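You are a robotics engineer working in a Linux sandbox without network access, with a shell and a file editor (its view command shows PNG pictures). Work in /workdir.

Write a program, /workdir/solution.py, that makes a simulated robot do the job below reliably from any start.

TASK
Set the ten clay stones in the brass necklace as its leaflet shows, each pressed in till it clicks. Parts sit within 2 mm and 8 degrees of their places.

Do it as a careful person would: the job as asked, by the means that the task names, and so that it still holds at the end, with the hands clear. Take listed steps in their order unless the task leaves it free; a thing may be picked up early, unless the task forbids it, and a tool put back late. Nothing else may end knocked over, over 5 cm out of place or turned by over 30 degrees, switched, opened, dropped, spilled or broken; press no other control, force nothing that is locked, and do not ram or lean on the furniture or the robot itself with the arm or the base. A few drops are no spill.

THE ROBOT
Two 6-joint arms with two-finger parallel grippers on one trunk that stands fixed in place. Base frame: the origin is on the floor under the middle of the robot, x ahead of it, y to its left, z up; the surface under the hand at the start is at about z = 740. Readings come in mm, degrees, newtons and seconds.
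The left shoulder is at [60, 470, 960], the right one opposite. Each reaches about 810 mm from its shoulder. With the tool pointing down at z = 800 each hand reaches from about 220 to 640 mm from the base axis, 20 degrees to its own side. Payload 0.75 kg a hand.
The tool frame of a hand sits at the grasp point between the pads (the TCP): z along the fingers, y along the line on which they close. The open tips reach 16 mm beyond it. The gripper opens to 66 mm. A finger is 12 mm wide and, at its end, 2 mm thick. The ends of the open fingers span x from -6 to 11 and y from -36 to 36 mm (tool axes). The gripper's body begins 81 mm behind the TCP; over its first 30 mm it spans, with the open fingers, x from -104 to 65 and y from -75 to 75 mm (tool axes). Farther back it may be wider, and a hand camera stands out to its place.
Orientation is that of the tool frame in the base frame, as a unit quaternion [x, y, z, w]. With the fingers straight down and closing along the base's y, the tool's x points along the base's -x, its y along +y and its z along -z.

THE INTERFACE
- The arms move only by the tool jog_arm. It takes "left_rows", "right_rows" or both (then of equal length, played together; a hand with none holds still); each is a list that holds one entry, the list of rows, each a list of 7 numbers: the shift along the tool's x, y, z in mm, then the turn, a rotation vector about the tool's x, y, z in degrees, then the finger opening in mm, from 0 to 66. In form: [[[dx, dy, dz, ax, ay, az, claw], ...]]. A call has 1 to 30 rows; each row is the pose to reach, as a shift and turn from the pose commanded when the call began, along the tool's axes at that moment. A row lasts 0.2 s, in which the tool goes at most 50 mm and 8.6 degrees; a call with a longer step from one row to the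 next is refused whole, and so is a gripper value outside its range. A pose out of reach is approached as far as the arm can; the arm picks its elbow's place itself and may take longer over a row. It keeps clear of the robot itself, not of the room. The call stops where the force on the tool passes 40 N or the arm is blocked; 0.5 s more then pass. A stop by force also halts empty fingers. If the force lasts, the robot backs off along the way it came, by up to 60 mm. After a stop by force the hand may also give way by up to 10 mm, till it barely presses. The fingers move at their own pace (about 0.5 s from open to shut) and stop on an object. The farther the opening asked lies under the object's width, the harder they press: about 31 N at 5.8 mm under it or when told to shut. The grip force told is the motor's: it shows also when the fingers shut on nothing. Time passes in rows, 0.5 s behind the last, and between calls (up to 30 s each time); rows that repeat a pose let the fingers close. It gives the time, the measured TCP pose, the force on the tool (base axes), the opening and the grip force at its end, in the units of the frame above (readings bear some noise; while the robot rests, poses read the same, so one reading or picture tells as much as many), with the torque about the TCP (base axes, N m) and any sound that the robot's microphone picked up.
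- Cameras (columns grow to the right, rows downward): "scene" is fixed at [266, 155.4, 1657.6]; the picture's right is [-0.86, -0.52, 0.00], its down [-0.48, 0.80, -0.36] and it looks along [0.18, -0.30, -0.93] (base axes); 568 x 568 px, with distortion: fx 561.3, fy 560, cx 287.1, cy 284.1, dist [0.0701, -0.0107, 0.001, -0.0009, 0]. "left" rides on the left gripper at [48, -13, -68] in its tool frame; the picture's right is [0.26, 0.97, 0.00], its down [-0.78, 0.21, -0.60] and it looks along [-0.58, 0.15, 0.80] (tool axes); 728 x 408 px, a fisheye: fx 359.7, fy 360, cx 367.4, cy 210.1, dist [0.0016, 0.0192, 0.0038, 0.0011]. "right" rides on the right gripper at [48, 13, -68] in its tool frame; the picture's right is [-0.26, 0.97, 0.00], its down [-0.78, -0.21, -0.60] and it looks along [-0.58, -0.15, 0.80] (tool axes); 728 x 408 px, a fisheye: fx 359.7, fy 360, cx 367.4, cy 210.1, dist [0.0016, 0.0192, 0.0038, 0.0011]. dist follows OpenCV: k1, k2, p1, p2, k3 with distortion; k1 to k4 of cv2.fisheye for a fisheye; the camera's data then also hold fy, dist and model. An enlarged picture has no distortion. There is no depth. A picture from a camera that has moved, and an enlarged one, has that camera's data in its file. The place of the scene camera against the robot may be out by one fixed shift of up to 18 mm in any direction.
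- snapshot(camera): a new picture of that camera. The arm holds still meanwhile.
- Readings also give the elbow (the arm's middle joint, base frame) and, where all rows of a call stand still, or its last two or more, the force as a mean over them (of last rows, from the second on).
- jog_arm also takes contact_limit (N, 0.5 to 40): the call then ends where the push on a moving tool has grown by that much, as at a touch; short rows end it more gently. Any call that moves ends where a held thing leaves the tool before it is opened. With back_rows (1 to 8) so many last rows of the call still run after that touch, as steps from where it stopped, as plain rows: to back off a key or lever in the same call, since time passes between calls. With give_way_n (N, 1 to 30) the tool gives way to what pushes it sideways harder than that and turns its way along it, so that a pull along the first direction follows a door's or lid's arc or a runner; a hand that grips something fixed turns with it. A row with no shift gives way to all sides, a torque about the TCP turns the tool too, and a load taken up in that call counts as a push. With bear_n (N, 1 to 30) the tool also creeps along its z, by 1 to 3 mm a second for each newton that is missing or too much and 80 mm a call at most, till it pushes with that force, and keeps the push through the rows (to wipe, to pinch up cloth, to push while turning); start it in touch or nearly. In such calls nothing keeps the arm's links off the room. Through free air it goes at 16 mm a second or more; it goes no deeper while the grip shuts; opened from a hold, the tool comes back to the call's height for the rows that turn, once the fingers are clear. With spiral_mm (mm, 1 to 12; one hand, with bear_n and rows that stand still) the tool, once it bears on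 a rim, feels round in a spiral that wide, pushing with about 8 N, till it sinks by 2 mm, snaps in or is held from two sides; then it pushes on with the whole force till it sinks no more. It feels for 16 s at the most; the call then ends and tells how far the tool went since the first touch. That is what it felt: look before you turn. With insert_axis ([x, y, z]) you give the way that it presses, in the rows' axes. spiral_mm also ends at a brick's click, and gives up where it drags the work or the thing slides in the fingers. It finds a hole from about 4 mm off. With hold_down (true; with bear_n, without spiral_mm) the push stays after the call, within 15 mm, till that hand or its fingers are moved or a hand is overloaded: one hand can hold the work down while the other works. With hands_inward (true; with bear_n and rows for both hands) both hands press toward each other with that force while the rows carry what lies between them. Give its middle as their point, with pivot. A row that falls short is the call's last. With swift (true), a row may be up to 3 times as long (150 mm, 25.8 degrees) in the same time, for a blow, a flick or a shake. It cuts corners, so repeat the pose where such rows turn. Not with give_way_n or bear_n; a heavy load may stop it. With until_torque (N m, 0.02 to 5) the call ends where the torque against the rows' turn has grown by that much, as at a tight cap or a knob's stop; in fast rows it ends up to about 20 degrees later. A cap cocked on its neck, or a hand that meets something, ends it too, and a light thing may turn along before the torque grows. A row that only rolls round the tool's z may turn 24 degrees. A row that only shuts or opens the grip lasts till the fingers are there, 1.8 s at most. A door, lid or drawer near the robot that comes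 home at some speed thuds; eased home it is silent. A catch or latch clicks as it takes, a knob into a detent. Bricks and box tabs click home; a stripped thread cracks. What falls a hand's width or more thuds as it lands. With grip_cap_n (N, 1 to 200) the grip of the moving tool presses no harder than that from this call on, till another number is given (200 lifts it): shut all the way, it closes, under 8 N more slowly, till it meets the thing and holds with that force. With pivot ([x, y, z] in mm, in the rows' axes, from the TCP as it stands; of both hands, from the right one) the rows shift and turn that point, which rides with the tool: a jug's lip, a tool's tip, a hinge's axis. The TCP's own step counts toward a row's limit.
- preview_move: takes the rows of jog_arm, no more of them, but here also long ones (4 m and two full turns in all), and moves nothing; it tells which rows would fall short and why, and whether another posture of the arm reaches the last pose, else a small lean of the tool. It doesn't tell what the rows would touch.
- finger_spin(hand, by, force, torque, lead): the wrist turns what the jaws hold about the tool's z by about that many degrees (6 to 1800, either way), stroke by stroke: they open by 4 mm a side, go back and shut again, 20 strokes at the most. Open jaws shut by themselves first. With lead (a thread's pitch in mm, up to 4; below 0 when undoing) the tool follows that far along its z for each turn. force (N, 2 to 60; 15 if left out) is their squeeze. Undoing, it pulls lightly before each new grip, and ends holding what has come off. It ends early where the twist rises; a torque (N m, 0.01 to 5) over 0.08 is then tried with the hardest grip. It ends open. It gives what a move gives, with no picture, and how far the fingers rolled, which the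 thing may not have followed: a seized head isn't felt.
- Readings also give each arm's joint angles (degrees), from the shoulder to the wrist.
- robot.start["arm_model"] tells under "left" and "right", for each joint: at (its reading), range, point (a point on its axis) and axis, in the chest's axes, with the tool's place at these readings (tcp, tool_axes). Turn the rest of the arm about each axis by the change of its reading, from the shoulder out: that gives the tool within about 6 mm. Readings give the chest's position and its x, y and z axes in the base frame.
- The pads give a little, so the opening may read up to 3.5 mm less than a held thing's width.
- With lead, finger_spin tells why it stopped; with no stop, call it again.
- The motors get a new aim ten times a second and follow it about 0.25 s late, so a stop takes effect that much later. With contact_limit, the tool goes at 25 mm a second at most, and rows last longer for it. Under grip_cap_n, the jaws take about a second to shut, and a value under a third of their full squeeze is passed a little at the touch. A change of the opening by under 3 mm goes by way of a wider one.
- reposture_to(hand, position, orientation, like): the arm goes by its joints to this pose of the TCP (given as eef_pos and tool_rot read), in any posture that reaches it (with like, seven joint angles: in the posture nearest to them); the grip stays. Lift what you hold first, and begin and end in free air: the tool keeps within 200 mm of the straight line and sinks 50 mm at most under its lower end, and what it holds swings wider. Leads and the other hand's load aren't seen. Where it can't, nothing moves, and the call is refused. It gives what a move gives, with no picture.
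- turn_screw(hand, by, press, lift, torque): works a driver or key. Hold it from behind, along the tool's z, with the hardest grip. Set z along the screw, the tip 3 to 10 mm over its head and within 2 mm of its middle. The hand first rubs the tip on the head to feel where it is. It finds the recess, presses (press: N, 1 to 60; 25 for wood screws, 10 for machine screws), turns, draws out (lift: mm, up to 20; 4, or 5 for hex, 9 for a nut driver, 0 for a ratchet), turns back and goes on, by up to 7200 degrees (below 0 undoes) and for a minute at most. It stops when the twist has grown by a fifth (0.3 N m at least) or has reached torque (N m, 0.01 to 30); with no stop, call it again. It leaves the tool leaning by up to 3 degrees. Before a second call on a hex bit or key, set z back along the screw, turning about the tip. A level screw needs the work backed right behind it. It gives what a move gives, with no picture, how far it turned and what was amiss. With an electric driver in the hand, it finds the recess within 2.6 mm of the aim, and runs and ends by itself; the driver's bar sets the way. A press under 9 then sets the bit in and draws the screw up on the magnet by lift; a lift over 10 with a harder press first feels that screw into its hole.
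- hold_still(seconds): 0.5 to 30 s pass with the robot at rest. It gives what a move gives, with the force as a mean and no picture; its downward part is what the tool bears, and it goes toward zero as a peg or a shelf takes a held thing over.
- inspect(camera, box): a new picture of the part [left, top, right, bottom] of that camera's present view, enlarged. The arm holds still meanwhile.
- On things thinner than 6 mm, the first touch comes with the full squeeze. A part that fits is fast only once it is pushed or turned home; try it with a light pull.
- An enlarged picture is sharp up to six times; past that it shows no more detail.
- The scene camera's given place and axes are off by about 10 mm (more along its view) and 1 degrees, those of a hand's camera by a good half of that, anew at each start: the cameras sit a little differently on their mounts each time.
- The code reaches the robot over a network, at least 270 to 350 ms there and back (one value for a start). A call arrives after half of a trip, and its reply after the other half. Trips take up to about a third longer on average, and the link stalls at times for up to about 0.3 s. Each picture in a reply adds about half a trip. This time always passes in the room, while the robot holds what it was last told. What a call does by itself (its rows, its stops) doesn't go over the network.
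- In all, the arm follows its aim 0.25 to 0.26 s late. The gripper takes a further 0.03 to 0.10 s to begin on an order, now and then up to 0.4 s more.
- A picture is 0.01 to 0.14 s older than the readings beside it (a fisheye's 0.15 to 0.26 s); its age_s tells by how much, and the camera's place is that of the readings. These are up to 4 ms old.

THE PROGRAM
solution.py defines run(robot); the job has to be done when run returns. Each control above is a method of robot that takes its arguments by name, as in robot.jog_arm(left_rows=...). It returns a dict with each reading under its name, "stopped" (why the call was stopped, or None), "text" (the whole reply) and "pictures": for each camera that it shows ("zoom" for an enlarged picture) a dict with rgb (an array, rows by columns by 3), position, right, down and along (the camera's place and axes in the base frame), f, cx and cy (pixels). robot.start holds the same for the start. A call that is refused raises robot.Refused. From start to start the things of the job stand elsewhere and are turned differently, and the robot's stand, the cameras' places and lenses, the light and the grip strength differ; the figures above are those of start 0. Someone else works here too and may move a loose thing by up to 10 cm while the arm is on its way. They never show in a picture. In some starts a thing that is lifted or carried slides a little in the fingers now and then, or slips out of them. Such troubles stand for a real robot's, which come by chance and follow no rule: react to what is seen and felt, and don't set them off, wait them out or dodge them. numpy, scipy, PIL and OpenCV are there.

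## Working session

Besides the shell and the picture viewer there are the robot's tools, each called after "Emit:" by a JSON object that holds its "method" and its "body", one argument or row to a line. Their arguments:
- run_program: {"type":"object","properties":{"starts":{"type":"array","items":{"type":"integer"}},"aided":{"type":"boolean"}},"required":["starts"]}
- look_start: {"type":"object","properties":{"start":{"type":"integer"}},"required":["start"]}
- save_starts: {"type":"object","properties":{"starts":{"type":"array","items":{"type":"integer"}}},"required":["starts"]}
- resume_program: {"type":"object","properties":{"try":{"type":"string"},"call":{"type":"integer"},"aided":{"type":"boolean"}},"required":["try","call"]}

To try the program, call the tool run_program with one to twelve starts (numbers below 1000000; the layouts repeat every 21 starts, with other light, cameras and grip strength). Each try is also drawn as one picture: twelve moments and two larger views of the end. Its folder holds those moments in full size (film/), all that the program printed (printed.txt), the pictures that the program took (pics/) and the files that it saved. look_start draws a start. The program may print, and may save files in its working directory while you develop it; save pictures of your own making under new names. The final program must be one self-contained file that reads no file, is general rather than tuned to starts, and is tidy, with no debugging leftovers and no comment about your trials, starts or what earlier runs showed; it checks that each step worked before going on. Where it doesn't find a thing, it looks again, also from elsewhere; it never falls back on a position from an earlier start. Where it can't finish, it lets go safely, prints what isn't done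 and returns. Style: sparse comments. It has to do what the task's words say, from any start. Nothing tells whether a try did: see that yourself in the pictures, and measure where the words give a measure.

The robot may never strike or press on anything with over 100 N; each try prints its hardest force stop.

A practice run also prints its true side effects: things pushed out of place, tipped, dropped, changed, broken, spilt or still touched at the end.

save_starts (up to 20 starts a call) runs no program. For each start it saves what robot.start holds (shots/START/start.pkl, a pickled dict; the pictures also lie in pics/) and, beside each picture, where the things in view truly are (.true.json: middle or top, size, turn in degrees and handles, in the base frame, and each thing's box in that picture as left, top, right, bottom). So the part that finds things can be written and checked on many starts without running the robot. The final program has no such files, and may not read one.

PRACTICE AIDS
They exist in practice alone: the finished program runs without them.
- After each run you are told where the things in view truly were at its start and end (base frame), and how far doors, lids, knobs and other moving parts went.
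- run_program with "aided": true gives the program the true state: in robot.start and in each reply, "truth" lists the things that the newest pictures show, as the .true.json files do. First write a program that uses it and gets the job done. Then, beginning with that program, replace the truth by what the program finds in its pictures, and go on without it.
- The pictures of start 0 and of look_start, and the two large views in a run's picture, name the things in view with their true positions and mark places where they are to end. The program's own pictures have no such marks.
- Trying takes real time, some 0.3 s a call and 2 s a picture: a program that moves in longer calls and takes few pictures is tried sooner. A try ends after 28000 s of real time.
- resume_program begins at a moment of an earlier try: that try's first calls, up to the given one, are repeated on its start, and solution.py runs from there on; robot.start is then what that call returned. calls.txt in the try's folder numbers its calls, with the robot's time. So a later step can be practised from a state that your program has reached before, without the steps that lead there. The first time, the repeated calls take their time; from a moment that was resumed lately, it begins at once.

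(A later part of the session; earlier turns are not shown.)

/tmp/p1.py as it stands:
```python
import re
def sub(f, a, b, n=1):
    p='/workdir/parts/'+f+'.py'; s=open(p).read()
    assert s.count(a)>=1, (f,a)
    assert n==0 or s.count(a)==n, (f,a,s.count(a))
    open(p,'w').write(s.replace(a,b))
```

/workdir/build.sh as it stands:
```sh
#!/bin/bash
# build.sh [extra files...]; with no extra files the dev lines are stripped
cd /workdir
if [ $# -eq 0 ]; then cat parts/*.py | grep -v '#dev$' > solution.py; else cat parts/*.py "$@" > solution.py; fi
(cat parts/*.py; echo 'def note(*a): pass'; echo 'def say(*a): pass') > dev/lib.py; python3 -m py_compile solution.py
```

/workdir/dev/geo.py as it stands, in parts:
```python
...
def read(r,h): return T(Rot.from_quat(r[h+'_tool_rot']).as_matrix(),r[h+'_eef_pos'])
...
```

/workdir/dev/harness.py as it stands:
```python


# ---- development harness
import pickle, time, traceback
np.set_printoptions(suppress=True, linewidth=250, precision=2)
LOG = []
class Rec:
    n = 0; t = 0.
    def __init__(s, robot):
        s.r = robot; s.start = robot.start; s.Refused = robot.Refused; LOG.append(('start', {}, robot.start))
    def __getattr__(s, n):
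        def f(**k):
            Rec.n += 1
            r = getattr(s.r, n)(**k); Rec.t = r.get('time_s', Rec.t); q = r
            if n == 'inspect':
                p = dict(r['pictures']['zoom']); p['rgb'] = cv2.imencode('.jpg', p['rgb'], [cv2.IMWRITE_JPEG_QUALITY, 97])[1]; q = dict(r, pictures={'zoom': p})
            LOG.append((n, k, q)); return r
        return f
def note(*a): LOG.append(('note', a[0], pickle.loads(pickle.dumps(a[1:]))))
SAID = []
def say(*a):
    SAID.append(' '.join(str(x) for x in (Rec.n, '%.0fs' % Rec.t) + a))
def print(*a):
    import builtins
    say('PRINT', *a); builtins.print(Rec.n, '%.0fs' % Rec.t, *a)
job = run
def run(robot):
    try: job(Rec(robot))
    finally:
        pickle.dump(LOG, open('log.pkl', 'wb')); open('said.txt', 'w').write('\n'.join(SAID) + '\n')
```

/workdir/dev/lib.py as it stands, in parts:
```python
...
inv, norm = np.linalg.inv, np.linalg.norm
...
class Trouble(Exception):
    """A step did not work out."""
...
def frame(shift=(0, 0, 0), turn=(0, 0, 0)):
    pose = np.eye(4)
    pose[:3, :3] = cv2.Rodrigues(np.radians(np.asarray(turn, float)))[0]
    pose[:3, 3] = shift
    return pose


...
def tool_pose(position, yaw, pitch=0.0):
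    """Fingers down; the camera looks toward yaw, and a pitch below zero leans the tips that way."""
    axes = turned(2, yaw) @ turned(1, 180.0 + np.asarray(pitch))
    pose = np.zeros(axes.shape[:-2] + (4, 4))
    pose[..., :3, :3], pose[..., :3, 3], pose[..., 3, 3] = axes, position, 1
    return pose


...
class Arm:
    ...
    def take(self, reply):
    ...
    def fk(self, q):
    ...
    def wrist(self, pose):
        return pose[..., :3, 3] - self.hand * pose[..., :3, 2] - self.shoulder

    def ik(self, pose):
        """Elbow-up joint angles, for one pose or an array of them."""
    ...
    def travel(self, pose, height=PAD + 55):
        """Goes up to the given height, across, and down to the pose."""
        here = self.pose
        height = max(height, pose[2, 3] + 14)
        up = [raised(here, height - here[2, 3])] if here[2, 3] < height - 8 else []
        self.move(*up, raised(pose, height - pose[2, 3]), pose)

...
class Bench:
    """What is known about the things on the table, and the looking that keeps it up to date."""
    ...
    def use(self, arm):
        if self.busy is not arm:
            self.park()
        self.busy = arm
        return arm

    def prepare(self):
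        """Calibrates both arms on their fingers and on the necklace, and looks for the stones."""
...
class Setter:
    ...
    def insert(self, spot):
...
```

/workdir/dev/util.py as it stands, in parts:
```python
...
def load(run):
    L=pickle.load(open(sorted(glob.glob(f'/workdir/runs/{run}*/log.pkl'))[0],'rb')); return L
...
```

Emit:
{"method": "run_program", "body": {
  "starts": [141]
}}

```text
start 141: the program ran to its end; ended at 21 s after 8 calls; force stops 0; side effects: none; picture: runs/027_start141/film.png
truly, at the start (base frame, mm): large daisy stone middle [507.0, -306.0, 745.0], turned -62.0 degrees; small daisy stone middle [368.0, 159.0, 745.0], turned 93.0 degrees; small daisy stone middle [256.0, -250.0, 745.0], turned -8.0 degrees; square pink stone middle [208.0, -75.0, 745.0], turned 170.0 degrees; square pink stone middle [364.0, -252.0, 745.0], turned -44.0 degrees; oval teal stone middle [482.0, 238.0, 745.0], turned 103.0 degrees; oval teal stone middle [321.0, -213.0, 745.0], turned -79.0 degrees; round yellow stone middle [389.0, 104.0, 745.0], turned -7.0 degrees; round yellow stone middle [465.0, -196.0, 745.0], turned 19.0 degrees; purple teardrop stone middle [470.0, 136.0, 745.0], turned 161.0 degrees; brass necklace middle [394.0, -40.0, 753.0], turned -90.0 degrees; setting pad middle [395.0, -40.0, 745.0], turned -90.0 degrees; necklace leaflet middle [664.0, -4.0, 873.0], turned -100.0 degrees; die disc middle [425.0, 300.0, 757.0], turned -90.0 degrees; brass piston middle [335.0, 305.0, 748.0], turned -90.0 degrees; die rest middle [425.0, 300.0, 747.0], turned -90.0 degrees
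truly, at the end (base frame, mm): large daisy stone middle [507.0, -306.0, 745.0], turned -62.0 degrees; small daisy stone middle [368.0, 159.0, 745.0], turned 93.0 degrees; small daisy stone middle [256.0, -250.0, 745.0], turned -8.0 degrees; square pink stone middle [208.0, -75.0, 745.0], turned 170.0 degrees; square pink stone middle [364.0, -252.0, 745.0], turned -44.0 degrees; oval teal stone middle [482.0, 238.0, 745.0], turned 103.0 degrees; oval teal stone middle [321.0, -213.0, 745.0], turned -79.0 degrees; round yellow stone middle [389.0, 104.0, 745.0], turned -7.0 degrees; round yellow stone middle [465.0, -196.0, 745.0], turned 19.0 degrees; purple teardrop stone middle [470.0, 136.0, 745.0], turned 161.0 degrees; brass necklace middle [394.0, -40.0, 753.0], turned -90.0 degrees; setting pad middle [395.0, -40.0, 745.0], turned -90.0 degrees; necklace leaflet middle [664.0, -4.0, 873.0], turned -100.0 degrees; die disc middle [425.0, 300.0, 757.0], turned -90.0 degrees; die rest middle [425.0, 300.0, 747.0], turned -90.0 degrees; extruder barrel middle [495.0, 355.0, 783.0], turned -90.0 degrees
0 0s [352.6, -19.7, 942.2] [59.1, 61.4, 0.0, 11.1, 0.0, 109.6, 59.0] [0.0, 0.0, -0.5] None | []
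1 5s the left arm was stopped (stopped in row 19 (left hand): the arm was blocked; the commanded pose is now the measured one)
1 5s [358.0, -5.3, 966.6] [57.9, 63.8, 0.0, 1.2, 0.0, 116.9, 57.1] [-3.5, 3.8, -1.6] stopped in row 19 (left hand): the arm was blocked; the commanded pose is now the measured one | ["left joints allow a turn about the tool's z of: [230.0, -110.0]", 'stops so far: 1', 'stopped in row 19 (left hand): the arm was blocked; the commanded pose is now the measured one']
2 6s [358.9, -7.1, 952.4] [57.9, 61.7, 0.0, 8.3, 0.0, 113.2, 57.1] [-2.8, 3.5, -5.8] None | ['left hand out of reach, approached as far as the arm can: row 1 (row 1: the arm is stretched; short by 9.0 mm and 0.0 degrees)', "left joints allow a turn about the tool's z of: [230.0, -110.0]", 'stops so far: 1']
3 9s [406.1, 33.7, 954.6] [51.6, 64.7, 0.0, 1.8, -0.1, 117.8, 47.9] [7.0, -9.8, 6.0] None | ['stops so far: 1']
4 11s [406.0, 34.0, 953.2] [51.6, 64.9, 0.0, 1.8, 0.0, 117.9, 47.9] [-4.8, 6.3, -3.3] stopped in row 4 (left hand): the arm was blocked; the commanded pose is now the measured one | ["left joints allow a turn about the tool's z of: [220.0, -120.0]", 'stops so far: 2', 'stopped in row 4 (left hand): the arm was blocked; the commanded pose is now the measured one']
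5 14s [439.0, 63.5, 945.0] [47.0, 65.7, 0.0, 1.8, 0.0, 118.0, 41.0] [7.6, -8.7, 5.7] None | ['stops so far: 2']
6 16s [439.3, 63.7, 945.0] [47.0, 65.7, 0.0, 1.8, -0.1, 118.0, 41.0] [5.8, -4.9, 3.1] stopped in row 4 (left hand): the arm was blocked; the commanded pose is now the measured one | ["left joints allow a turn about the tool's z of: [210.0, -130.0]", 'stops so far: 3', 'stopped in row 4 (left hand): the arm was blocked; the commanded pose is now the measured one']
7 19s [459.2, 84.0, 939.2] [44.0, 66.3, 0.0, 1.8, 0.0, 118.1, 36.7] [8.6, -8.6, 5.0] None | ['stops so far: 3']
8 21s [459.3, 84.1, 939.2] [44.0, 66.3, 0.0, 1.7, 0.0, 118.2, 36.7] [7.2, -7.2, 5.2] None | ['stops so far: 3']
```

Emit:
{"method": "save_starts", "body": {
  "starts": [1002,1023,1044,1065,1086,1107,1128,1149,1170,1191,1019,1040,1061,1082,1103,1124,1145,1166,1187,1208]
}}

```text
shots/1002: start.pkl, pics/000_scene.true.json, pics/000_right.true.json, pics/000_left.true.json
shots/1023: start.pkl, pics/000_scene.true.json, pics/000_right.true.json, pics/000_left.true.json
shots/1044: start.pkl, pics/000_scene.true.json, pics/000_right.true.json, pics/000_left.true.json
shots/1065: start.pkl, pics/000_scene.true.json, pics/000_right.true.json, pics/000_left.true.json
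shots/1086: start.pkl, pics/000_scene.true.json, pics/000_right.true.json, pics/000_left.true.json
shots/1107: start.pkl, pics/000_scene.true.json, pics/000_right.true.json, pics/000_left.true.json
shots/1128: start.pkl, pics/000_scene.true.json, pics/000_right.true.json, pics/000_left.true.json
shots/1149: start.pkl, pics/000_scene.true.json, pics/000_right.true.json, pics/000_left.true.json
shots/1170: start.pkl, pics/000_scene.true.json, pics/000_right.true.json, pics/000_left.true.json
shots/1191: start.pkl, pics/000_scene.true.json, pics/000_right.true.json, pics/000_left.true.json
shots/1019: start.pkl, pics/000_scene.true.json, pics/000_right.true.json, pics/000_left.true.json
shots/1040: start.pkl, pics/000_scene.true.json, pics/000_right.true.json, pics/000_left.true.json
shots/1061: start.pkl, pics/000_scene.true.json, pics/000_right.true.json, pics/000_left.true.json
shots/1082: start.pkl, pics/000_scene.true.json, pics/000_right.true.json, pics/000_left.true.json
shots/1103: start.pkl, pics/000_scene.true.json, pics/000_right.true.json, pics/000_left.true.json
shots/1124: start.pkl, pics/000_scene.true.json, pics/000_right.true.json, pics/000_left.true.json
shots/1145: start.pkl, pics/000_scene.true.json, pics/000_right.true.json, pics/000_left.true.json
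shots/1166: start.pkl, pics/000_scene.true.json, pics/000_right.true.json, pics/000_left.true.json
shots/1187: start.pkl, pics/000_scene.true.json, pics/000_right.true.json, pics/000_left.true.json
shots/1208: start.pkl, pics/000_scene.true.json, pics/000_right.true.json, pics/000_left.true.json
```

Emit:
{"method": "save_starts", "body": {
  "starts": [1017,1038,1059,1080,1101,1122,1143,1016,1037,1058,1079,1100,1121,1142,1013,1034,1055,1024,1045,1066]
}}

```text
shots/1017: start.pkl, pics/000_scene.true.json, pics/000_right.true.json, pics/000_left.true.json
shots/1038: start.pkl, pics/000_scene.true.json, pics/000_right.true.json, pics/000_left.true.json
shots/1059: start.pkl, pics/000_scene.true.json, pics/000_right.true.json, pics/000_left.true.json
shots/1080: start.pkl, pics/000_scene.true.json, pics/000_right.true.json, pics/000_left.true.json
shots/1101: start.pkl, pics/000_scene.true.json, pics/000_right.true.json, pics/000_left.true.json
shots/1122: start.pkl, pics/000_scene.true.json, pics/000_right.true.json, pics/000_left.true.json
shots/1143: start.pkl, pics/000_scene.true.json, pics/000_right.true.json, pics/000_left.true.json
shots/1016: start.pkl, pics/000_scene.true.json, pics/000_right.true.json, pics/000_left.true.json
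shots/1037: start.pkl, pics/000_scene.true.json, pics/000_right.true.json, pics/000_left.true.json
shots/1058: start.pkl, pics/000_scene.true.json, pics/000_right.true.json, pics/000_left.true.json
shots/1079: start.pkl, pics/000_scene.true.json, pics/000_right.true.json, pics/000_left.true.json
shots/1100: start.pkl, pics/000_scene.true.json, pics/000_right.true.json, pics/000_left.true.json
shots/1121: start.pkl, pics/000_scene.true.json, pics/000_right.true.json, pics/000_left.true.json
shots/1142: start.pkl, pics/000_scene.true.json, pics/000_right.true.json, pics/000_left.true.json
shots/1013: start.pkl, pics/000_scene.true.json, pics/000_right.true.json, pics/000_left.true.json
shots/1034: start.pkl, pics/000_scene.true.json, pics/000_right.true.json, pics/000_left.true.json
shots/1055: start.pkl, pics/000_scene.true.json, pics/000_right.true.json, pics/000_left.true.json
shots/1024: start.pkl, pics/000_scene.true.json, pics/000_right.true.json, pics/000_left.true.json
shots/1045: start.pkl, pics/000_scene.true.json, pics/000_right.true.json, pics/000_left.true.json
shots/1066: start.pkl, pics/000_scene.true.json, pics/000_right.true.json, pics/000_left.true.json
```

```bash
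cd /workdir; python3 - <<'E'
import pickle, glob, numpy as np
from numpy.linalg import norm
np.set_printoptions(precision=2, suppress=True, linewidth=200)
for d in sorted(glob.glob('shots/*'), key=lambda s:int(s.split('/')[1])):
    n=int(d.split('/')[1])
    if n<1000 and n!=141: continue
    s=pickle.load(open(d+'/start.pkl','rb'))
    m=s['arm_model']['left']; p=np.array(m['point']); up=p[3]-p[1]; out=np.cross(m['axis'][1],(0,0,1))
    bend=np.degrees(np.arctan2(up@out,up[2]))-m['at'][1]
    print(n, n%21, np.array(s['left_eef_pos']), np.array(m['at']), 'bend %.2f'%bend, '|', np.array(s['right_eef_pos']), s['right_joint angles'][3])
E
```

```text
141 15 [352.6 -19.7 942.2] [ 59.12  61.36   0.    11.13   0.01 109.65  59.03] bend 11.23 | [ 316.8 -469.8 1050.8] 111.4
1002 15 [288.5 -23.5 953.7] [65.15 42.73  0.   44.67  0.01 93.52 64.97] bend 11.22 | [ 279.2 -343.  1016.3] 118.0
1013 5 [286.7 -42.4 954.1] [66.17 49.56  0.   31.93  0.   99.45 66.03] bend 11.22 | [ 307.5 -380.6 1001.1] 118.8
1016 8 [353.5 -18.  953.6] [ 58.98  56.37   0.    18.82   0.04 105.77  58.86] bend 11.24 | [ 321.2 -359.1 1043.9] 108.0
1017 9 [353.4   0.3 953.7] [57.99 46.46  0.   37.82  0.05 96.69 57.82] bend 11.23 | [ 329.5 -406.8 1056.8] 106.9
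1019 11 [353.8   7.8 954.4] [57.56 44.09  0.   42.07  0.01 94.75 57.39] bend 11.24 | [ 311.4 -446.3 1033.2] 115.3
1023 15 [288.1 -28.9 953.8] [65.44 44.47  0.   41.49  0.01 94.99 65.34] bend 11.22 | [ 327.9 -379.4 1056.8] 105.8
1024 16 [354.6  -3.6 981. ] [ 58.1   49.85   0.    26.12   0.04 104.36  58.  ] bend 11.23 | [ 335.1 -422.  1077.4] 102.5
1034 5 [353.5 -13.5 953.8] [ 58.75  52.86   0.    25.64   0.   102.47  58.58] bend 11.24 | [ 333.8 -351.2 1077.8] 99.0
1037 8 [287.9 -30.1 953.6] [65.49 44.86  0.   40.79  0.05 95.34 65.36] bend 11.21 | [ 359.7 -437.3 1003.3] 111.3
1038 9 [353.4  -8.8 953.5] [58.49 50.03  0.   31.13  0.06 99.79 58.3 ] bend 11.22 | [ 352.  -330.  1037.5] 101.5
1040 11 [408.2 565.9 945.3] [-15.44   5.54   0.01 105.52  -0.01  71.04 -15.45] bend 11.24 | [ 356.2 -425.9 1068.3] 100.5
1044 15 [286.9 -40.3 953.8] [66.04 48.58  0.   33.86  0.01 98.52 65.97] bend 11.23 | [ 319.2 -430.9 1021.2] 115.8
1045 16 [287.1 -35.8 953.5] [65.83 46.74  0.   37.31  0.03 96.88 65.7 ] bend 11.24 | [ 279.2 -404.  1082.5] 109.6
1055 5 [353.6  -8.4 953.6] [58.46 50.05  0.   31.07  0.   99.85 58.3 ] bend 11.22 | [ 293.3 -333.  1016.6] 115.0
1058 8 [353.4  -9.3 953.5] [ 58.52  50.63   0.    30.02   0.04 100.35  58.38] bend 11.22 | [ 325.5 -490.6 1045. ] 110.8
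1059 9 [353.1 -11.9 953.2] [ 58.68  51.75   0.01  27.89   0.05 101.37  58.49] bend 11.22 | [ 308.4 -378.   981.8] 121.5
1061 11 [288.7 -24.8 954.2] [65.21 43.13  0.   43.87  0.01 93.91 65.08] bend 11.23 | [ 346.9 -408.   999.6] 113.5
1065 15 [288.5 -23.5 953.8] [65.15 42.76  0.   44.63  0.01 93.54 64.97] bend 11.21 | [ 390.5 -442.5 1062.9] 95.1
1066 16 [353.3  -8.5 953.1] [58.48 50.01  0.   31.25  0.04 99.73 58.37] bend 11.23 | [ 272.1 -352.6 1073.7] 109.3
1079 8 [288.6 -24.1 954. ] [65.17 42.99  0.   44.19  0.05 93.77 65.03] bend 11.23 | [ 302.8 -337.7 1041.3] 109.7
1080 9 [288.2 -25.8 986.6] [ 65.26  44.99   0.    34.22   0.06 101.72  65.09] bend 11.22 | [ 395.2 -444.6 1087.6] 89.3
1082 11 [288.5 -23.2 954.6] [65.14 42.72  0.   44.59  0.01 93.61 65.01] bend 11.22 | [ 337.  -385.5 1073.4] 101.4
1086 15 [286.4 -43.5 953.7] [66.21 50.    0.   31.16  0.01 99.8  66.14] bend 11.23 | [ 340.8 -382.3  988. ] 115.1
1100 8 [287.2 -37.8 981. ] [ 65.89  50.48   0.    24.9    0.05 105.58  65.74] bend 11.22 | [ 337.1 -356.  1045.4] 104.8
1101 9 [353.3  -3.3 953.3] [58.2  47.84  0.01 35.28  0.05 97.84 58.04] bend 11.23 | [ 339.2 -416.7  984.5] 117.6
1103 11 [289.  -18.2 954.3] [64.87 41.19  0.   47.36  0.01 92.33 64.7 ] bend 11.23 | [ 375.  -447.5 1032.3] 103.9
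1107 15 [288.7 -20.5 953.9] [65.01 41.84  0.   46.26  0.01 92.82 64.89] bend 11.23 | [ 358.5 -436.1 1081.9] 97.7
1121 8 [285.1 -51.1 953.5] [ 66.63  54.46   0.    22.55   0.05 103.97  66.54] bend 11.23 | [ 344.1 -369.9  984.5] 114.3
1122 9 [ 289.3   19.8 1050.8] [ 63.02  34.16   0.    41.25   0.02 105.42  62.92] bend 11.22 | [ 319.6 -389.   997.5] 117.9
1124 11 [287.2 -35.2 954. ] [65.81 46.64  0.   37.43  0.02 96.89 65.66] bend 11.23 | [ 314.3 -455.8 1079.9] 106.2
1128 15 [285.5 -49.4 953.6] [ 66.54  53.08   0.    25.24   0.01 102.61  66.43] bend 11.22 | [ 286.8 -372.7 1065.8] 110.3
1142 8 [353.9   3.8 953.8] [57.78 45.47  0.   39.65  0.04 95.85 57.74] bend 11.23 | [ 383.3 -422.2  997.5] 107.2
1143 9 [353.4  -2.9 953.4] [58.19 47.72  0.   35.52  0.05 97.73 58.01] bend 11.23 | [ 299.1 -379.8 1027.7] 115.8
1145 11 [289.  -16.3 954.6] [64.78 40.74  0.   48.14  0.02 92.   64.58] bend 11.23 | [ 348.7 -394.5 1073. ] 99.9
1149 15 [287.4 -37.  953.8] [65.85 47.21  0.01 36.4   0.01 97.29 65.8 ] bend 11.22 | [ 269.8 -370.6 1050.4] 115.4
1166 11 [287.9 -29.5 954.2] [65.48 44.61  0.   41.16  0.02 95.17 65.29] bend 11.24 | [ 292.5 -336.5  986.5] 120.2
1170 15 [353.6 -16.3 953.4] [ 58.87  54.8    0.    21.93   0.01 104.26  58.81] bend 11.22 | [ 323.6 -353.2 1039.7] 107.9
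1187 11 [286.9 -36.3 954. ] [65.85 46.98  0.   36.81  0.02 97.17 65.7 ] bend 11.23 | [ 290.3 -400.3 1033.4] 117.1
1191 15 [353.7 -17.9 953.3] [ 58.96  56.41   0.01  18.78   0.01 105.79  58.88] bend 11.22 | [ 296.9 -417.8  995.8] 123.1
1208 11 [289.1 -16.9 954.6] [64.8  40.82  0.   47.98  0.02 92.06 64.6 ] bend 11.23 | [ 381.  -384.4 1055.4] 96.5
```

```bash
cd /workdir; cat > dev/probe_flip.py <<'E'

def job(robot):
    bench = Bench(robot)
    arm = bench.arms[0]
    def show(r, tag=''):
        t = [l[:60] for l in r['text'].split('\n') if not re.match(r'(left_|right_|chest|time_s|left joints|stops so)', l)]
        print(tag, r['left_eef_pos'], r['left_joint angles'], r['stopped'] and 'STOP', '|', t)
        return r
    def repost(goal, like=True):
        q = arm.ik(goal)
        k = dict(like=[-q[0], q[1], 0, q[2], 0, q[4], -q[5]]) if like else {}
        try:
            r = show(robot.reposture_to(hand='left', position=goal[:3, 3].tolist(), orientation=Rotation.from_matrix(goal[:3, :3]).as_quat().tolist(), **k), 'repost')
            arm.take(r)
            return r['left_joint angles'][3] > 20
        except robot.Refused as e:
            print('refused', e)
    def outward(mm, n=6):
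        pose = arm.fk(arm.joints)
        out = pose[:3, :3].T @ arm.wrist(pose) / 604 * mm
        arm.take(show(robot.jog_arm(left_rows=[[[*out, 0, 0, 0, 66]] * n]), 'out %d' % mm))
    show(robot.start)
    first = arm.fk(arm.joints)
    goal = tool_pose((370, 225, 880), -10)
    try:
        arm.travel(goal)
    except Trouble as t:
        print(t)
    show(arm.reply)
    outward(40, 10)
    near = frame(-arm.wrist(first) / 604 * 25) @ arm.fk(arm.joints)
    if not repost(near):
        outward(45, 10)
        outward(45, 10)
        repost(near)
    for mm in (40, 48, 48):
        outward(mm, 8)
    repost(goal)
E
./build.sh dev/harness.py dev/probe_flip.py
```

```text
(no output)
```

Emit:
{"method": "run_program", "body": {
  "starts": [141]
}}

```text
start 141: the program ran to its end; ended at 18 s after 10 calls; force stops 0; side effects: none; picture: runs/030_start141/film.png
truly, at the start (base frame, mm): large daisy stone middle [507.0, -306.0, 745.0], turned -62.0 degrees; small daisy stone middle [368.0, 159.0, 745.0], turned 93.0 degrees; small daisy stone middle [256.0, -250.0, 745.0], turned -8.0 degrees; square pink stone middle [208.0, -75.0, 745.0], turned 170.0 degrees; square pink stone middle [364.0, -252.0, 745.0], turned -44.0 degrees; oval teal stone middle [482.0, 238.0, 745.0], turned 103.0 degrees; oval teal stone middle [321.0, -213.0, 745.0], turned -79.0 degrees; round yellow stone middle [389.0, 104.0, 745.0], turned -7.0 degrees; round yellow stone middle [465.0, -196.0, 745.0], turned 19.0 degrees; purple teardrop stone middle [470.0, 136.0, 745.0], turned 161.0 degrees; brass necklace middle [394.0, -40.0, 753.0], turned -90.0 degrees; setting pad middle [395.0, -40.0, 745.0], turned -90.0 degrees; necklace leaflet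 middle [664.0, -4.0, 873.0], turned -100.0 degrees; die disc middle [425.0, 300.0, 757.0], turned -90.0 degrees; brass piston middle [335.0, 305.0, 748.0], turned -90.0 degrees; die rest middle [425.0, 300.0, 747.0], turned -90.0 degrees
truly, at the end (base frame, mm): large daisy stone middle [507.0, -306.0, 745.0], turned -62.0 degrees; small daisy stone middle [368.0, 159.0, 745.0], turned 93.0 degrees; small daisy stone middle [256.0, -250.0, 745.0], turned -8.0 degrees; square pink stone middle [208.0, -75.0, 745.0], turned 170.0 degrees; square pink stone middle [364.0, -252.0, 745.0], turned -44.0 degrees; oval teal stone middle [482.0, 238.0, 745.0], turned 103.0 degrees; oval teal stone middle [321.0, -213.0, 745.0], turned -79.0 degrees; round yellow stone middle [389.0, 104.0, 745.0], turned -7.0 degrees; round yellow stone middle [465.0, -196.0, 745.0], turned 19.0 degrees; purple teardrop stone middle [470.0, 136.0, 745.0], turned 161.0 degrees; brass necklace middle [394.0, -40.0, 753.0], turned -90.0 degrees; setting pad middle [395.0, -40.0, 745.0], turned -90.0 degrees; necklace leaflet middle [664.0, -4.0, 873.0], turned -100.0 degrees; die disc middle [425.0, 300.0, 757.0], turned -90.0 degrees; die rest middle [425.0, 300.0, 747.0], turned -90.0 degrees; brass piston middle [335.0, 305.0, 748.0], turned -90.0 degrees
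0 0s  [352.6, -19.7, 942.2] [59.1, 61.4, 0.0, 11.1, 0.0, 109.6, 59.0] None | []
1 5s the left arm was stopped (stopped in row 19 (left hand): the arm was blocked; the commanded pose is now the measured one)
1 5s  [357.7, -5.5, 966.6] [57.9, 63.8, 0.0, 1.2, 0.2, 116.9, 57.2] STOP | ['stopped in row 19 (left hand): the arm was blocked; the comm']
2 6s out 40 [358.5, -7.2, 952.3] [57.9, 61.7, 0.0, 8.4, 0.1, 113.2, 57.2] None | ['left hand out of reach, approached as far as the arm can: ro']
3 8s repost [353.6, 1.5, 947.8] [57.9, 65.4, 0.0, 1.9, 0.1, 118.9, 57.2] None | []
4 9s out 45 [358.1, -5.0, 924.2] [57.9, 64.3, 0.0, 8.9, 0.0, 113.3, 57.2] None | ['left hand out of reach, approached as far as the arm can: ro']
5 10s out 45 [358.1, -5.1, 924.6] [57.9, 64.3, 0.0, 9.0, -0.1, 113.2, 57.2] None | ['left hand out of reach, approached as far as the arm can: ro']
6 12s repost [352.7, 3.3, 940.5] [57.9, 66.2, 0.0, 1.9, -0.1, 119.4, 57.2] None | []
7 13s out 40 [357.9, -5.4, 925.7] [57.9, 65.1, 0.0, 7.0, 0.0, 114.1, 57.2] None | ['left hand out of reach, approached as far as the arm can: ro']
8 14s out 48 [357.9, -5.4, 925.9] [57.9, 65.1, 0.0, 7.0, 0.0, 114.1, 57.2] None | ['left hand out of reach, approached as far as the arm can: ro']
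9 15s out 48 [357.9, -5.4, 926.1] [57.9, 65.1, 0.0, 7.0, 0.0, 114.1, 57.2] None | ['left hand out of reach, approached as far as the arm can: ro']
10 18s repost [400.0, 29.5, 936.9] [52.3, 66.6, 0.0, 1.8, 0.1, 117.8, 48.9] None | []
```

```bash
cd /workdir; cat > dev/probe_flip.py <<'E'

def job(robot):
    bench = Bench(robot)
    arm = bench.arms[0]
    def show(r, tag=''):
        t = [l[:60] for l in r['text'].split('\n') if not re.match(r'(left_|right_|chest|time_s|left joints|stops so)', l)]
        print(tag, r['left_eef_pos'], r['left_joint angles'], r['stopped'] and 'STOP', '|', t)
        return r
    def jog(steps, tag, **k):
        pose = arm.fk(arm.joints)
        out = arm.wrist(pose) / norm(arm.wrist(pose))
        down = np.cross(np.cross((0, 0, 1), out), out); down /= norm(down)
        rows = []
        for o, d in steps:
            w = 606 * out + d * down
            w = w / norm(w) * (norm(arm.wrist(pose)) + o) - arm.wrist(pose)
            rows.append([*(pose[:3, :3].T @ w), 0, 0, 0, 66])
        r = show(robot.jog_arm(left_rows=[rows], **k), tag)
        arm.take(r)
        return r['left_joint angles'][3] > 20
    show(robot.start)
    jog([(0, 25), (-10, 50), (-35, 50), (-35, 50)], 'dip')
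    jog([(20, -10), (37, -10), (37, -10), (37, -10)], 'stretch')
    jog([(0, -25), (-3, -50), (-6, -50), (-6, -50)], 'flip')
    jog([(8, 0), (8, 0)], 'stretch')
    if not jog([(2, 45), (-3, 90), (-35, 90), (-35, 90)], 'dip'):
        jog([(8, -40), (8, -80), (8, -80)], 'stretch')
        if not jog([(5, 90), (-35, 100), (-35, 100), (-35, 100)], 'swift dip', swift=True):
            jog([(8, -40), (8, -80), (8, -80)], 'stretch')
            jog([(-60, 100), (-60, 100), (-60, 100)], 'swift dip in', swift=True)
E
./build.sh dev/harness.py dev/probe_flip.py
```

```text
(no output)
```

Emit:
{"method": "run_program", "body": {
  "starts": [141]
}}

```text
start 141: the program ran to its end; ended at 8 s after 5 calls; force stops 0; side effects: none; picture: runs/031_start141/film.png
truly, at the start (base frame, mm): large daisy stone middle [507.0, -306.0, 745.0], turned -62.0 degrees; small daisy stone middle [368.0, 159.0, 745.0], turned 93.0 degrees; small daisy stone middle [256.0, -250.0, 745.0], turned -8.0 degrees; square pink stone middle [208.0, -75.0, 745.0], turned 170.0 degrees; square pink stone middle [364.0, -252.0, 745.0], turned -44.0 degrees; oval teal stone middle [482.0, 238.0, 745.0], turned 103.0 degrees; oval teal stone middle [321.0, -213.0, 745.0], turned -79.0 degrees; round yellow stone middle [389.0, 104.0, 745.0], turned -7.0 degrees; round yellow stone middle [465.0, -196.0, 745.0], turned 19.0 degrees; purple teardrop stone middle [470.0, 136.0, 745.0], turned 161.0 degrees; brass necklace middle [394.0, -40.0, 753.0], turned -90.0 degrees; setting pad middle [395.0, -40.0, 745.0], turned -90.0 degrees; necklace leaflet middle [664.0, -4.0, 873.0], turned -100.0 degrees; die disc middle [425.0, 300.0, 757.0], turned -90.0 degrees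; brass piston middle [335.0, 305.0, 748.0], turned -90.0 degrees; die rest middle [425.0, 300.0, 747.0], turned -90.0 degrees
truly, at the end (base frame, mm): large daisy stone middle [507.0, -306.0, 745.0], turned -62.0 degrees; small daisy stone middle [368.0, 159.0, 745.0], turned 93.0 degrees; small daisy stone middle [256.0, -250.0, 745.0], turned -8.0 degrees; square pink stone middle [208.0, -75.0, 745.0], turned 170.0 degrees; square pink stone middle [364.0, -252.0, 745.0], turned -44.0 degrees; oval teal stone middle [482.0, 238.0, 745.0], turned 103.0 degrees; oval teal stone middle [321.0, -213.0, 745.0], turned -79.0 degrees; round yellow stone middle [389.0, 104.0, 745.0], turned -7.0 degrees; round yellow stone middle [465.0, -196.0, 745.0], turned 19.0 degrees; purple teardrop stone middle [470.0, 136.0, 745.0], turned 161.0 degrees; brass necklace middle [394.0, -40.0, 753.0], turned -90.0 degrees; setting pad middle [395.0, -40.0, 745.0], turned -90.0 degrees; necklace leaflet middle [664.0, -4.0, 873.0], turned -100.0 degrees; brass piston middle [335.0, 305.0, 748.0], turned -90.0 degrees; die disc middle [425.0, 300.0, 757.0], turned -90.0 degrees; die rest middle [425.0, 300.0, 747.0], turned -90.0 degrees
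0 0s  [352.6, -19.7, 942.2] [59.1, 61.4, 0.0, 11.1, 0.0, 109.6, 59.0] None | []
1 2s dip [341.4, -0.2, 873.4] [59.1, 48.3, 0.0, 49.9, 0.0, 85.5, 59.1] None | []
2 4s stretch [358.1, -28.5, 909.8] [59.1, 62.5, 0.0, 15.3, 0.0, 103.9, 59.0] None | []
3 5s flip [349.0, -13.5, 935.5] [59.1, 55.8, 0.0, 23.6, 0.0, 104.4, 59.0] None | []
4 6s stretch [351.1, -16.8, 958.2] [59.1, 57.6, 0.0, 15.4, 0.0, 108.5, 59.0] None | ['left hand out of reach, approached as far as the arm can: ro']
5 8s dip [344.7, -6.1, 847.9] [59.1, 51.1, 0.0, 49.4, 0.0, 82.7, 59.0] None | []
```

```bash
cd /workdir; python3 - <<'E'
s=open('dev/probe_flip.py').read()
a=s.index("    jog([(0, 25), (-10, 50)")
s=s[:a]+'''    try:
        arm.travel(tool_pose((370, 225, 880), -10))
    except Trouble as t:
        print(t)
    show(arm.reply)
    if not jog([(8, 0), (8, 0), (8, 35), (2, 70), (-35, 70), (-35, 70)], 'dip'):
        jog([(8, -40), (8, -80), (8, -80)], 'stretch')
        if not jog([(5, 90), (-35, 100), (-35, 100), (-35, 100)], 'swift dip', swift=True):
            jog([(8, -40), (8, -80), (8, -80)], 'stretch')
            jog([(-60, 100), (-60, 100), (-60, 100)], 'swift dip in', swift=True)
'''
open('dev/probe_flip.py','w').write(s)
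E
./build.sh dev/harness.py dev/probe_flip.py
```

```text
(no output)
```

Emit:
{"method": "run_program", "body": {
  "starts": [141]
}}

```text
start 141: the program ran to its end; ended at 11 s after 6 calls; force stops 0; side effects: none; picture: runs/032_start141/film.png
truly, at the start (base frame, mm): large daisy stone middle [507.0, -306.0, 745.0], turned -62.0 degrees; small daisy stone middle [368.0, 159.0, 745.0], turned 93.0 degrees; small daisy stone middle [256.0, -250.0, 745.0], turned -8.0 degrees; square pink stone middle [208.0, -75.0, 745.0], turned 170.0 degrees; square pink stone middle [364.0, -252.0, 745.0], turned -44.0 degrees; oval teal stone middle [482.0, 238.0, 745.0], turned 103.0 degrees; oval teal stone middle [321.0, -213.0, 745.0], turned -79.0 degrees; round yellow stone middle [389.0, 104.0, 745.0], turned -7.0 degrees; round yellow stone middle [465.0, -196.0, 745.0], turned 19.0 degrees; purple teardrop stone middle [470.0, 136.0, 745.0], turned 161.0 degrees; brass necklace middle [394.0, -40.0, 753.0], turned -90.0 degrees; setting pad middle [395.0, -40.0, 745.0], turned -90.0 degrees; necklace leaflet middle [664.0, -4.0, 873.0], turned -100.0 degrees; die disc middle [425.0, 300.0, 757.0], turned -90.0 degrees; brass piston middle [335.0, 305.0, 748.0], turned -90.0 degrees; die rest middle [425.0, 300.0, 747.0], turned -90.0 degrees
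truly, at the end (base frame, mm): large daisy stone middle [507.0, -306.0, 745.0], turned -62.0 degrees; small daisy stone middle [368.0, 159.0, 745.0], turned 93.0 degrees; small daisy stone middle [256.0, -250.0, 745.0], turned -8.0 degrees; square pink stone middle [208.0, -75.0, 745.0], turned 170.0 degrees; square pink stone middle [364.0, -252.0, 745.0], turned -44.0 degrees; oval teal stone middle [482.0, 238.0, 745.0], turned 103.0 degrees; oval teal stone middle [321.0, -213.0, 745.0], turned -79.0 degrees; round yellow stone middle [389.0, 104.0, 745.0], turned -7.0 degrees; round yellow stone middle [465.0, -196.0, 745.0], turned 19.0 degrees; purple teardrop stone middle [470.0, 136.0, 745.0], turned 161.0 degrees; brass necklace middle [394.0, -40.0, 753.0], turned -90.0 degrees; setting pad middle [395.0, -40.0, 745.0], turned -90.0 degrees; brass piston middle [335.0, 305.0, 748.0], turned -90.0 degrees; die disc middle [425.0, 300.0, 757.0], turned -90.0 degrees; die rest middle [425.0, 300.0, 747.0], turned -90.0 degrees; necklace leaflet middle [664.0, -4.0, 873.0], turned -100.0 degrees
0 0s  [352.6, -19.7, 942.2] [59.1, 61.4, 0.0, 11.1, 0.0, 109.6, 59.0] None | []
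1 5s the left arm was stopped (stopped in row 19 (left hand): the arm was blocked; the commanded pose is now the measured one)
1 5s  [358.0, -5.3, 966.6] [57.9, 63.8, 0.0, 1.2, 0.0, 116.9, 57.1] STOP | ['stopped in row 19 (left hand): the arm was blocked; the comm']
2 6s dip [358.9, -7.1, 952.4] [57.9, 61.7, 0.0, 8.3, 0.0, 113.2, 57.1] None | ['left hand out of reach, approached as far as the arm can: ro']
3 7s stretch [357.5, -4.9, 961.3] [57.9, 59.4, 0.0, 11.3, 0.0, 112.6, 57.1] None | ['left hand out of reach, approached as far as the arm can: ro']
4 8s swift dip [367.4, -20.3, 918.5] [57.9, 62.7, 0.0, 13.0, 0.0, 106.0, 57.1] None | ['left hand out of reach, approached as far as the arm can: ro']
5 9s stretch [367.0, -19.7, 926.8] [57.9, 61.3, 0.0, 14.3, 0.0, 105.7, 57.1] None | ['left hand out of reach, approached as far as the arm can: ro']
6 11s swift dip in [344.8, 15.8, 807.5] [57.9, 48.8, 0.0, 61.8, 0.0, 72.2, 57.1] None | []
```

```bash
cd /workdir; cp -r parts parts_v3; cat > /tmp/p_unfold.py <<'E'
import sys; sys.path.insert(0,'/tmp')
from p1 import sub
sub('40_arm', """        self.push = reply[self.side + '_wrist_force'][2]
""", """        self.push, self.elbow = reply[self.side + '_wrist_force'][2], reply[self.side + '_joint angles'][3]
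""")
sub('40_arm', """    def grip(self, opening):
""", """    def unfold(self):
        \"\"\"Bends a straight arm. Its wrist has to dip while it is drawn in, or the elbow folds the wrong way.\"\"\"
        for _ in range(8):
            if self.elbow > self.bend + 12:
                return
            pose = self.fk(self.joints)
            stretch = self.elbow < self.bend - 1
            shifts = [(10, 30 * np.sign(950 - pose[2, 3]))] if stretch else [(-6, -30), (-16, -60), (-30, -60), (-30, -60)]
            outward = self.wrist(pose) / norm(self.wrist(pose))
            upward = np.cross(outward, np.cross((0, 0, 1), outward))
            rows = [[*(out * outward + up * upward) @ pose[:3, :3], 0, 0, 0, self.opening] for out, up in shifts]
            self.take(self.robot.jog_arm(**{self.side + '_rows': [rows]}))
            self.aim = self.joints + self.slack[1]
            say('unfold', stretch, self.elbow, self.fk(self.joints)[:3, 3], self.reply['stopped'])  #dev
        raise Trouble(f'the {self.side} elbow did not bend')

    def grip(self, opening):
""")
E
python3 /tmp/p_unfold.py
cat > dev/probe_flip.py <<'E'

def job(robot):
    bench = Bench(robot)
    arm = bench.arms[0]
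    try:
        arm.travel(tool_pose((370, 225, 880), -10))
    except Trouble as t:
        print(t)
    try:
        arm.unfold()
        arm.travel(tool_pose((370, 225, 880), -10))
        print(arm.fk(arm.joints)[:3, 3], arm.aim - arm.joints)
    except Trouble as t:
        print(t)
    for l in SAID: import builtins; builtins.print(l[:200])
E
./build.sh dev/harness.py dev/probe_flip.py
```

```text
(no output)
```

Emit:
{"method": "run_program", "body": {
  "starts": [141]
}}

```text
start 141: the program ran to its end; ended at 14 s after 9 calls; force stops 0; side effects: none; picture: runs/033_start141/film.png
truly, at the start (base frame, mm): large daisy stone middle [507.0, -306.0, 745.0], turned -62.0 degrees; small daisy stone middle [368.0, 159.0, 745.0], turned 93.0 degrees; small daisy stone middle [256.0, -250.0, 745.0], turned -8.0 degrees; square pink stone middle [208.0, -75.0, 745.0], turned 170.0 degrees; square pink stone middle [364.0, -252.0, 745.0], turned -44.0 degrees; oval teal stone middle [482.0, 238.0, 745.0], turned 103.0 degrees; oval teal stone middle [321.0, -213.0, 745.0], turned -79.0 degrees; round yellow stone middle [389.0, 104.0, 745.0], turned -7.0 degrees; round yellow stone middle [465.0, -196.0, 745.0], turned 19.0 degrees; purple teardrop stone middle [470.0, 136.0, 745.0], turned 161.0 degrees; brass necklace middle [394.0, -40.0, 753.0], turned -90.0 degrees; setting pad middle [395.0, -40.0, 745.0], turned -90.0 degrees; necklace leaflet middle [664.0, -4.0, 873.0], turned -100.0 degrees; die disc middle [425.0, 300.0, 757.0], turned -90.0 degrees; brass piston middle [335.0, 305.0, 748.0], turned -90.0 degrees; die rest middle [425.0, 300.0, 747.0], turned -90.0 degrees
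truly, at the end (base frame, mm): large daisy stone middle [507.0, -306.0, 745.0], turned -62.0 degrees; small daisy stone middle [368.0, 159.0, 745.0], turned 93.0 degrees; small daisy stone middle [256.0, -250.0, 745.0], turned -8.0 degrees; square pink stone middle [208.0, -75.0, 745.0], turned 170.0 degrees; square pink stone middle [364.0, -252.0, 745.0], turned -44.0 degrees; oval teal stone middle [482.0, 238.0, 745.0], turned 103.0 degrees; oval teal stone middle [321.0, -213.0, 745.0], turned -79.0 degrees; round yellow stone middle [389.0, 104.0, 745.0], turned -7.0 degrees; round yellow stone middle [465.0, -196.0, 745.0], turned 19.0 degrees; purple teardrop stone middle [470.0, 136.0, 745.0], turned 161.0 degrees; brass necklace middle [394.0, -40.0, 753.0], turned -90.0 degrees; setting pad middle [395.0, -40.0, 745.0], turned -90.0 degrees; necklace leaflet middle [664.0, -4.0, 873.0], turned -100.0 degrees; die disc middle [425.0, 300.0, 757.0], turned -90.0 degrees; brass piston middle [335.0, 305.0, 748.0], turned -90.0 degrees; die rest middle [425.0, 300.0, 747.0], turned -90.0 degrees
1 5s the left arm was stopped (stopped in row 19 (left hand): the arm was blocked; the commanded pose is now the measured one)
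9 14s the left elbow did not bend
1 5s    !! None stopped in row 19 (left hand): the arm was blocked; the commanded pose is now the measured one time_s: 5.0
left_eef_pos: [358.0, -5.3, 966.6]
left_tool_rot: [0.007, 1.0, 0.013, -0.009]
1 5s PRINT the left arm was stopped (stopped in row 19 (left hand): the arm was blocked; the commanded pose is now the measured one)
2 6s unfold True 10.2 [360.17  -9.17 944.3 ] None
3 7s unfold True 11.3 [359.32  -7.78 946.64] None
4 9s unfold False 1.2 [363.7 -14.4 912.4] None
5 10s unfold True 1.3 [359.3  -7.9 913.1] None
6 11s unfold True 1.4 [358.06  -5.64 943.88] None
7 12s unfold True 9.2 [354.41  -0.17 974.86] None
8 13s unfold True 9.6 [354.13   0.39 972.78] None
9 14s unfold True 11.1 [354.47  -0.01 975.13] None
9 14s PRINT the left elbow did not bend
```

```bash
cd /workdir; python3 - <<'E'
s=open('parts/40_arm.py').read()
a=s.index("    def unfold(self):"); b=s.index("    def grip(self, opening):")
s=s[:a]+'''    def unfold(self):
        """Bends a straight arm. The elbow folds the right way only if the outstretched wrist dips first."""
        for _ in range(5):
            if self.elbow > self.bend + 12:
                return
            pose = self.fk(self.joints)
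            outward = self.wrist(pose) / norm(self.wrist(pose))
            downward = np.cross(outward, np.cross(outward, (0, 0, 1)))
            shift = 8 * outward + 32 * downward if self.elbow < self.bend + 0.5 else 20 * (downward - outward)
            row = [*shift @ pose[:3, :3], 0, 0, 0, self.opening]
            self.take(self.robot.jog_arm(**{self.side + '_rows': [[row, row]]}))
            self.aim = self.joints + self.slack[1]
            say('unfold', self.elbow, self.fk(self.joints)[:3, 3], self.reply['stopped'])  #dev
        raise Trouble(f'the {self.side} elbow did not bend')

'''+s[b:]
open('parts/40_arm.py','w').write(s)
E
./build.sh dev/harness.py dev/probe_flip.py
```

```text
(no output)
```

Emit:
{"method": "run_program", "body": {
  "starts": [141]
}}

```text
start 141: the program ran to its end; ended at 13 s after 5 calls; force stops 0; side effects: none; picture: runs/034_start141/film.png
truly, at the start (base frame, mm): large daisy stone middle [507.0, -306.0, 745.0], turned -62.0 degrees; small daisy stone middle [368.0, 159.0, 745.0], turned 93.0 degrees; small daisy stone middle [256.0, -250.0, 745.0], turned -8.0 degrees; square pink stone middle [208.0, -75.0, 745.0], turned 170.0 degrees; square pink stone middle [364.0, -252.0, 745.0], turned -44.0 degrees; oval teal stone middle [482.0, 238.0, 745.0], turned 103.0 degrees; oval teal stone middle [321.0, -213.0, 745.0], turned -79.0 degrees; round yellow stone middle [389.0, 104.0, 745.0], turned -7.0 degrees; round yellow stone middle [465.0, -196.0, 745.0], turned 19.0 degrees; purple teardrop stone middle [470.0, 136.0, 745.0], turned 161.0 degrees; brass necklace middle [394.0, -40.0, 753.0], turned -90.0 degrees; setting pad middle [395.0, -40.0, 745.0], turned -90.0 degrees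; necklace leaflet middle [664.0, -4.0, 873.0], turned -100.0 degrees; die disc middle [425.0, 300.0, 757.0], turned -90.0 degrees; brass piston middle [335.0, 305.0, 748.0], turned -90.0 degrees; die rest middle [425.0, 300.0, 747.0], turned -90.0 degrees
truly, at the end (base frame, mm): small daisy stone middle [368.0, 159.0, 745.0], turned 93.0 degrees; small daisy stone middle [256.0, -250.0, 745.0], turned -8.0 degrees; square pink stone middle [208.0, -75.0, 745.0], turned 170.0 degrees; square pink stone middle [364.0, -252.0, 745.0], turned -44.0 degrees; oval teal stone middle [482.0, 238.0, 745.0], turned 103.0 degrees; oval teal stone middle [321.0, -213.0, 745.0], turned -79.0 degrees; round yellow stone middle [389.0, 104.0, 745.0], turned -7.0 degrees; round yellow stone middle [465.0, -196.0, 745.0], turned 19.0 degrees; purple teardrop stone middle [470.0, 136.0, 745.0], turned 161.0 degrees; die disc middle [425.0, 300.0, 757.0], turned -90.0 degrees; brass piston middle [335.0, 305.0, 748.0], turned -90.0 degrees; die rest middle [425.0, 300.0, 747.0], turned -90.0 degrees; extruder nozzle middle [365.0, 360.0, 749.0], turned -90.0 degrees; extruder barrel middle [495.0, 355.0, 783.0], turned -90.0 degrees; brass necklace middle [394.0, -40.0, 753.0], turned -90.0 degrees; setting pad middle [395.0, -40.0, 745.0], turned -90.0 degrees
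1 5s the left arm was stopped (stopped in row 19 (left hand): the arm was blocked; the commanded pose is now the measured one)
5 12s [369.7 219.5 894.5] [-0.08  2.53 -0.29  1.87  1.02 -1.18]
1 5s    !! None stopped in row 19 (left hand): the arm was blocked; the commanded pose is now the measured one time_s: 5.0
left_eef_pos: [358.0, -5.3, 966.6]
left_tool_rot: [0.007, 1.0, 0.013, -0.009]
1 5s PRINT the left arm was stopped (stopped in row 19 (left hand): the arm was blocked; the commanded pose is now the measured one)
2 6s unfold 8.4 [360.02  -9.   938.79] None
3 7s unfold 11.8 [361.37 -11.01 943.54] None
4 9s unfold 39.5 [355.5  -1.5 911. ] None
5 12s PRINT [369.7 219.5 894.5] [-0.08  2.53 -0.29  1.87  1.02 -1.18]
```

```bash
cd /workdir; cat > /tmp/p_unfold2.py <<'E'
import sys; sys.path.insert(0,'/tmp')
from p1 import sub
sub('40_arm', "            if self.elbow > self.bend + 12:\n", "            if self.elbow > self.bend + 8:\n")
sub('40_arm', "            self.aim = self.joints + self.slack[1]\n", "            self.aim = self.joints + self.slack[(1, 0, 1, 1, 0, 1), range(6)]\n")
sub('70_bench', """        for arm in self.arms:
            self.use(arm)
""", """        for arm in self.arms:
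            arm.unfold()
        for arm in self.arms:
            self.use(arm)
""")
sub('80_job', """        self.bench.prepare()
""", """        try:
            self.bench.prepare()
        except Trouble as trouble:
            print(f'Trying again: {trouble}.')
            self.bench.prepare()
""")
E
python3 /tmp/p_unfold2.py; ./build.sh dev/harness.py
```

```text
(no output)
```

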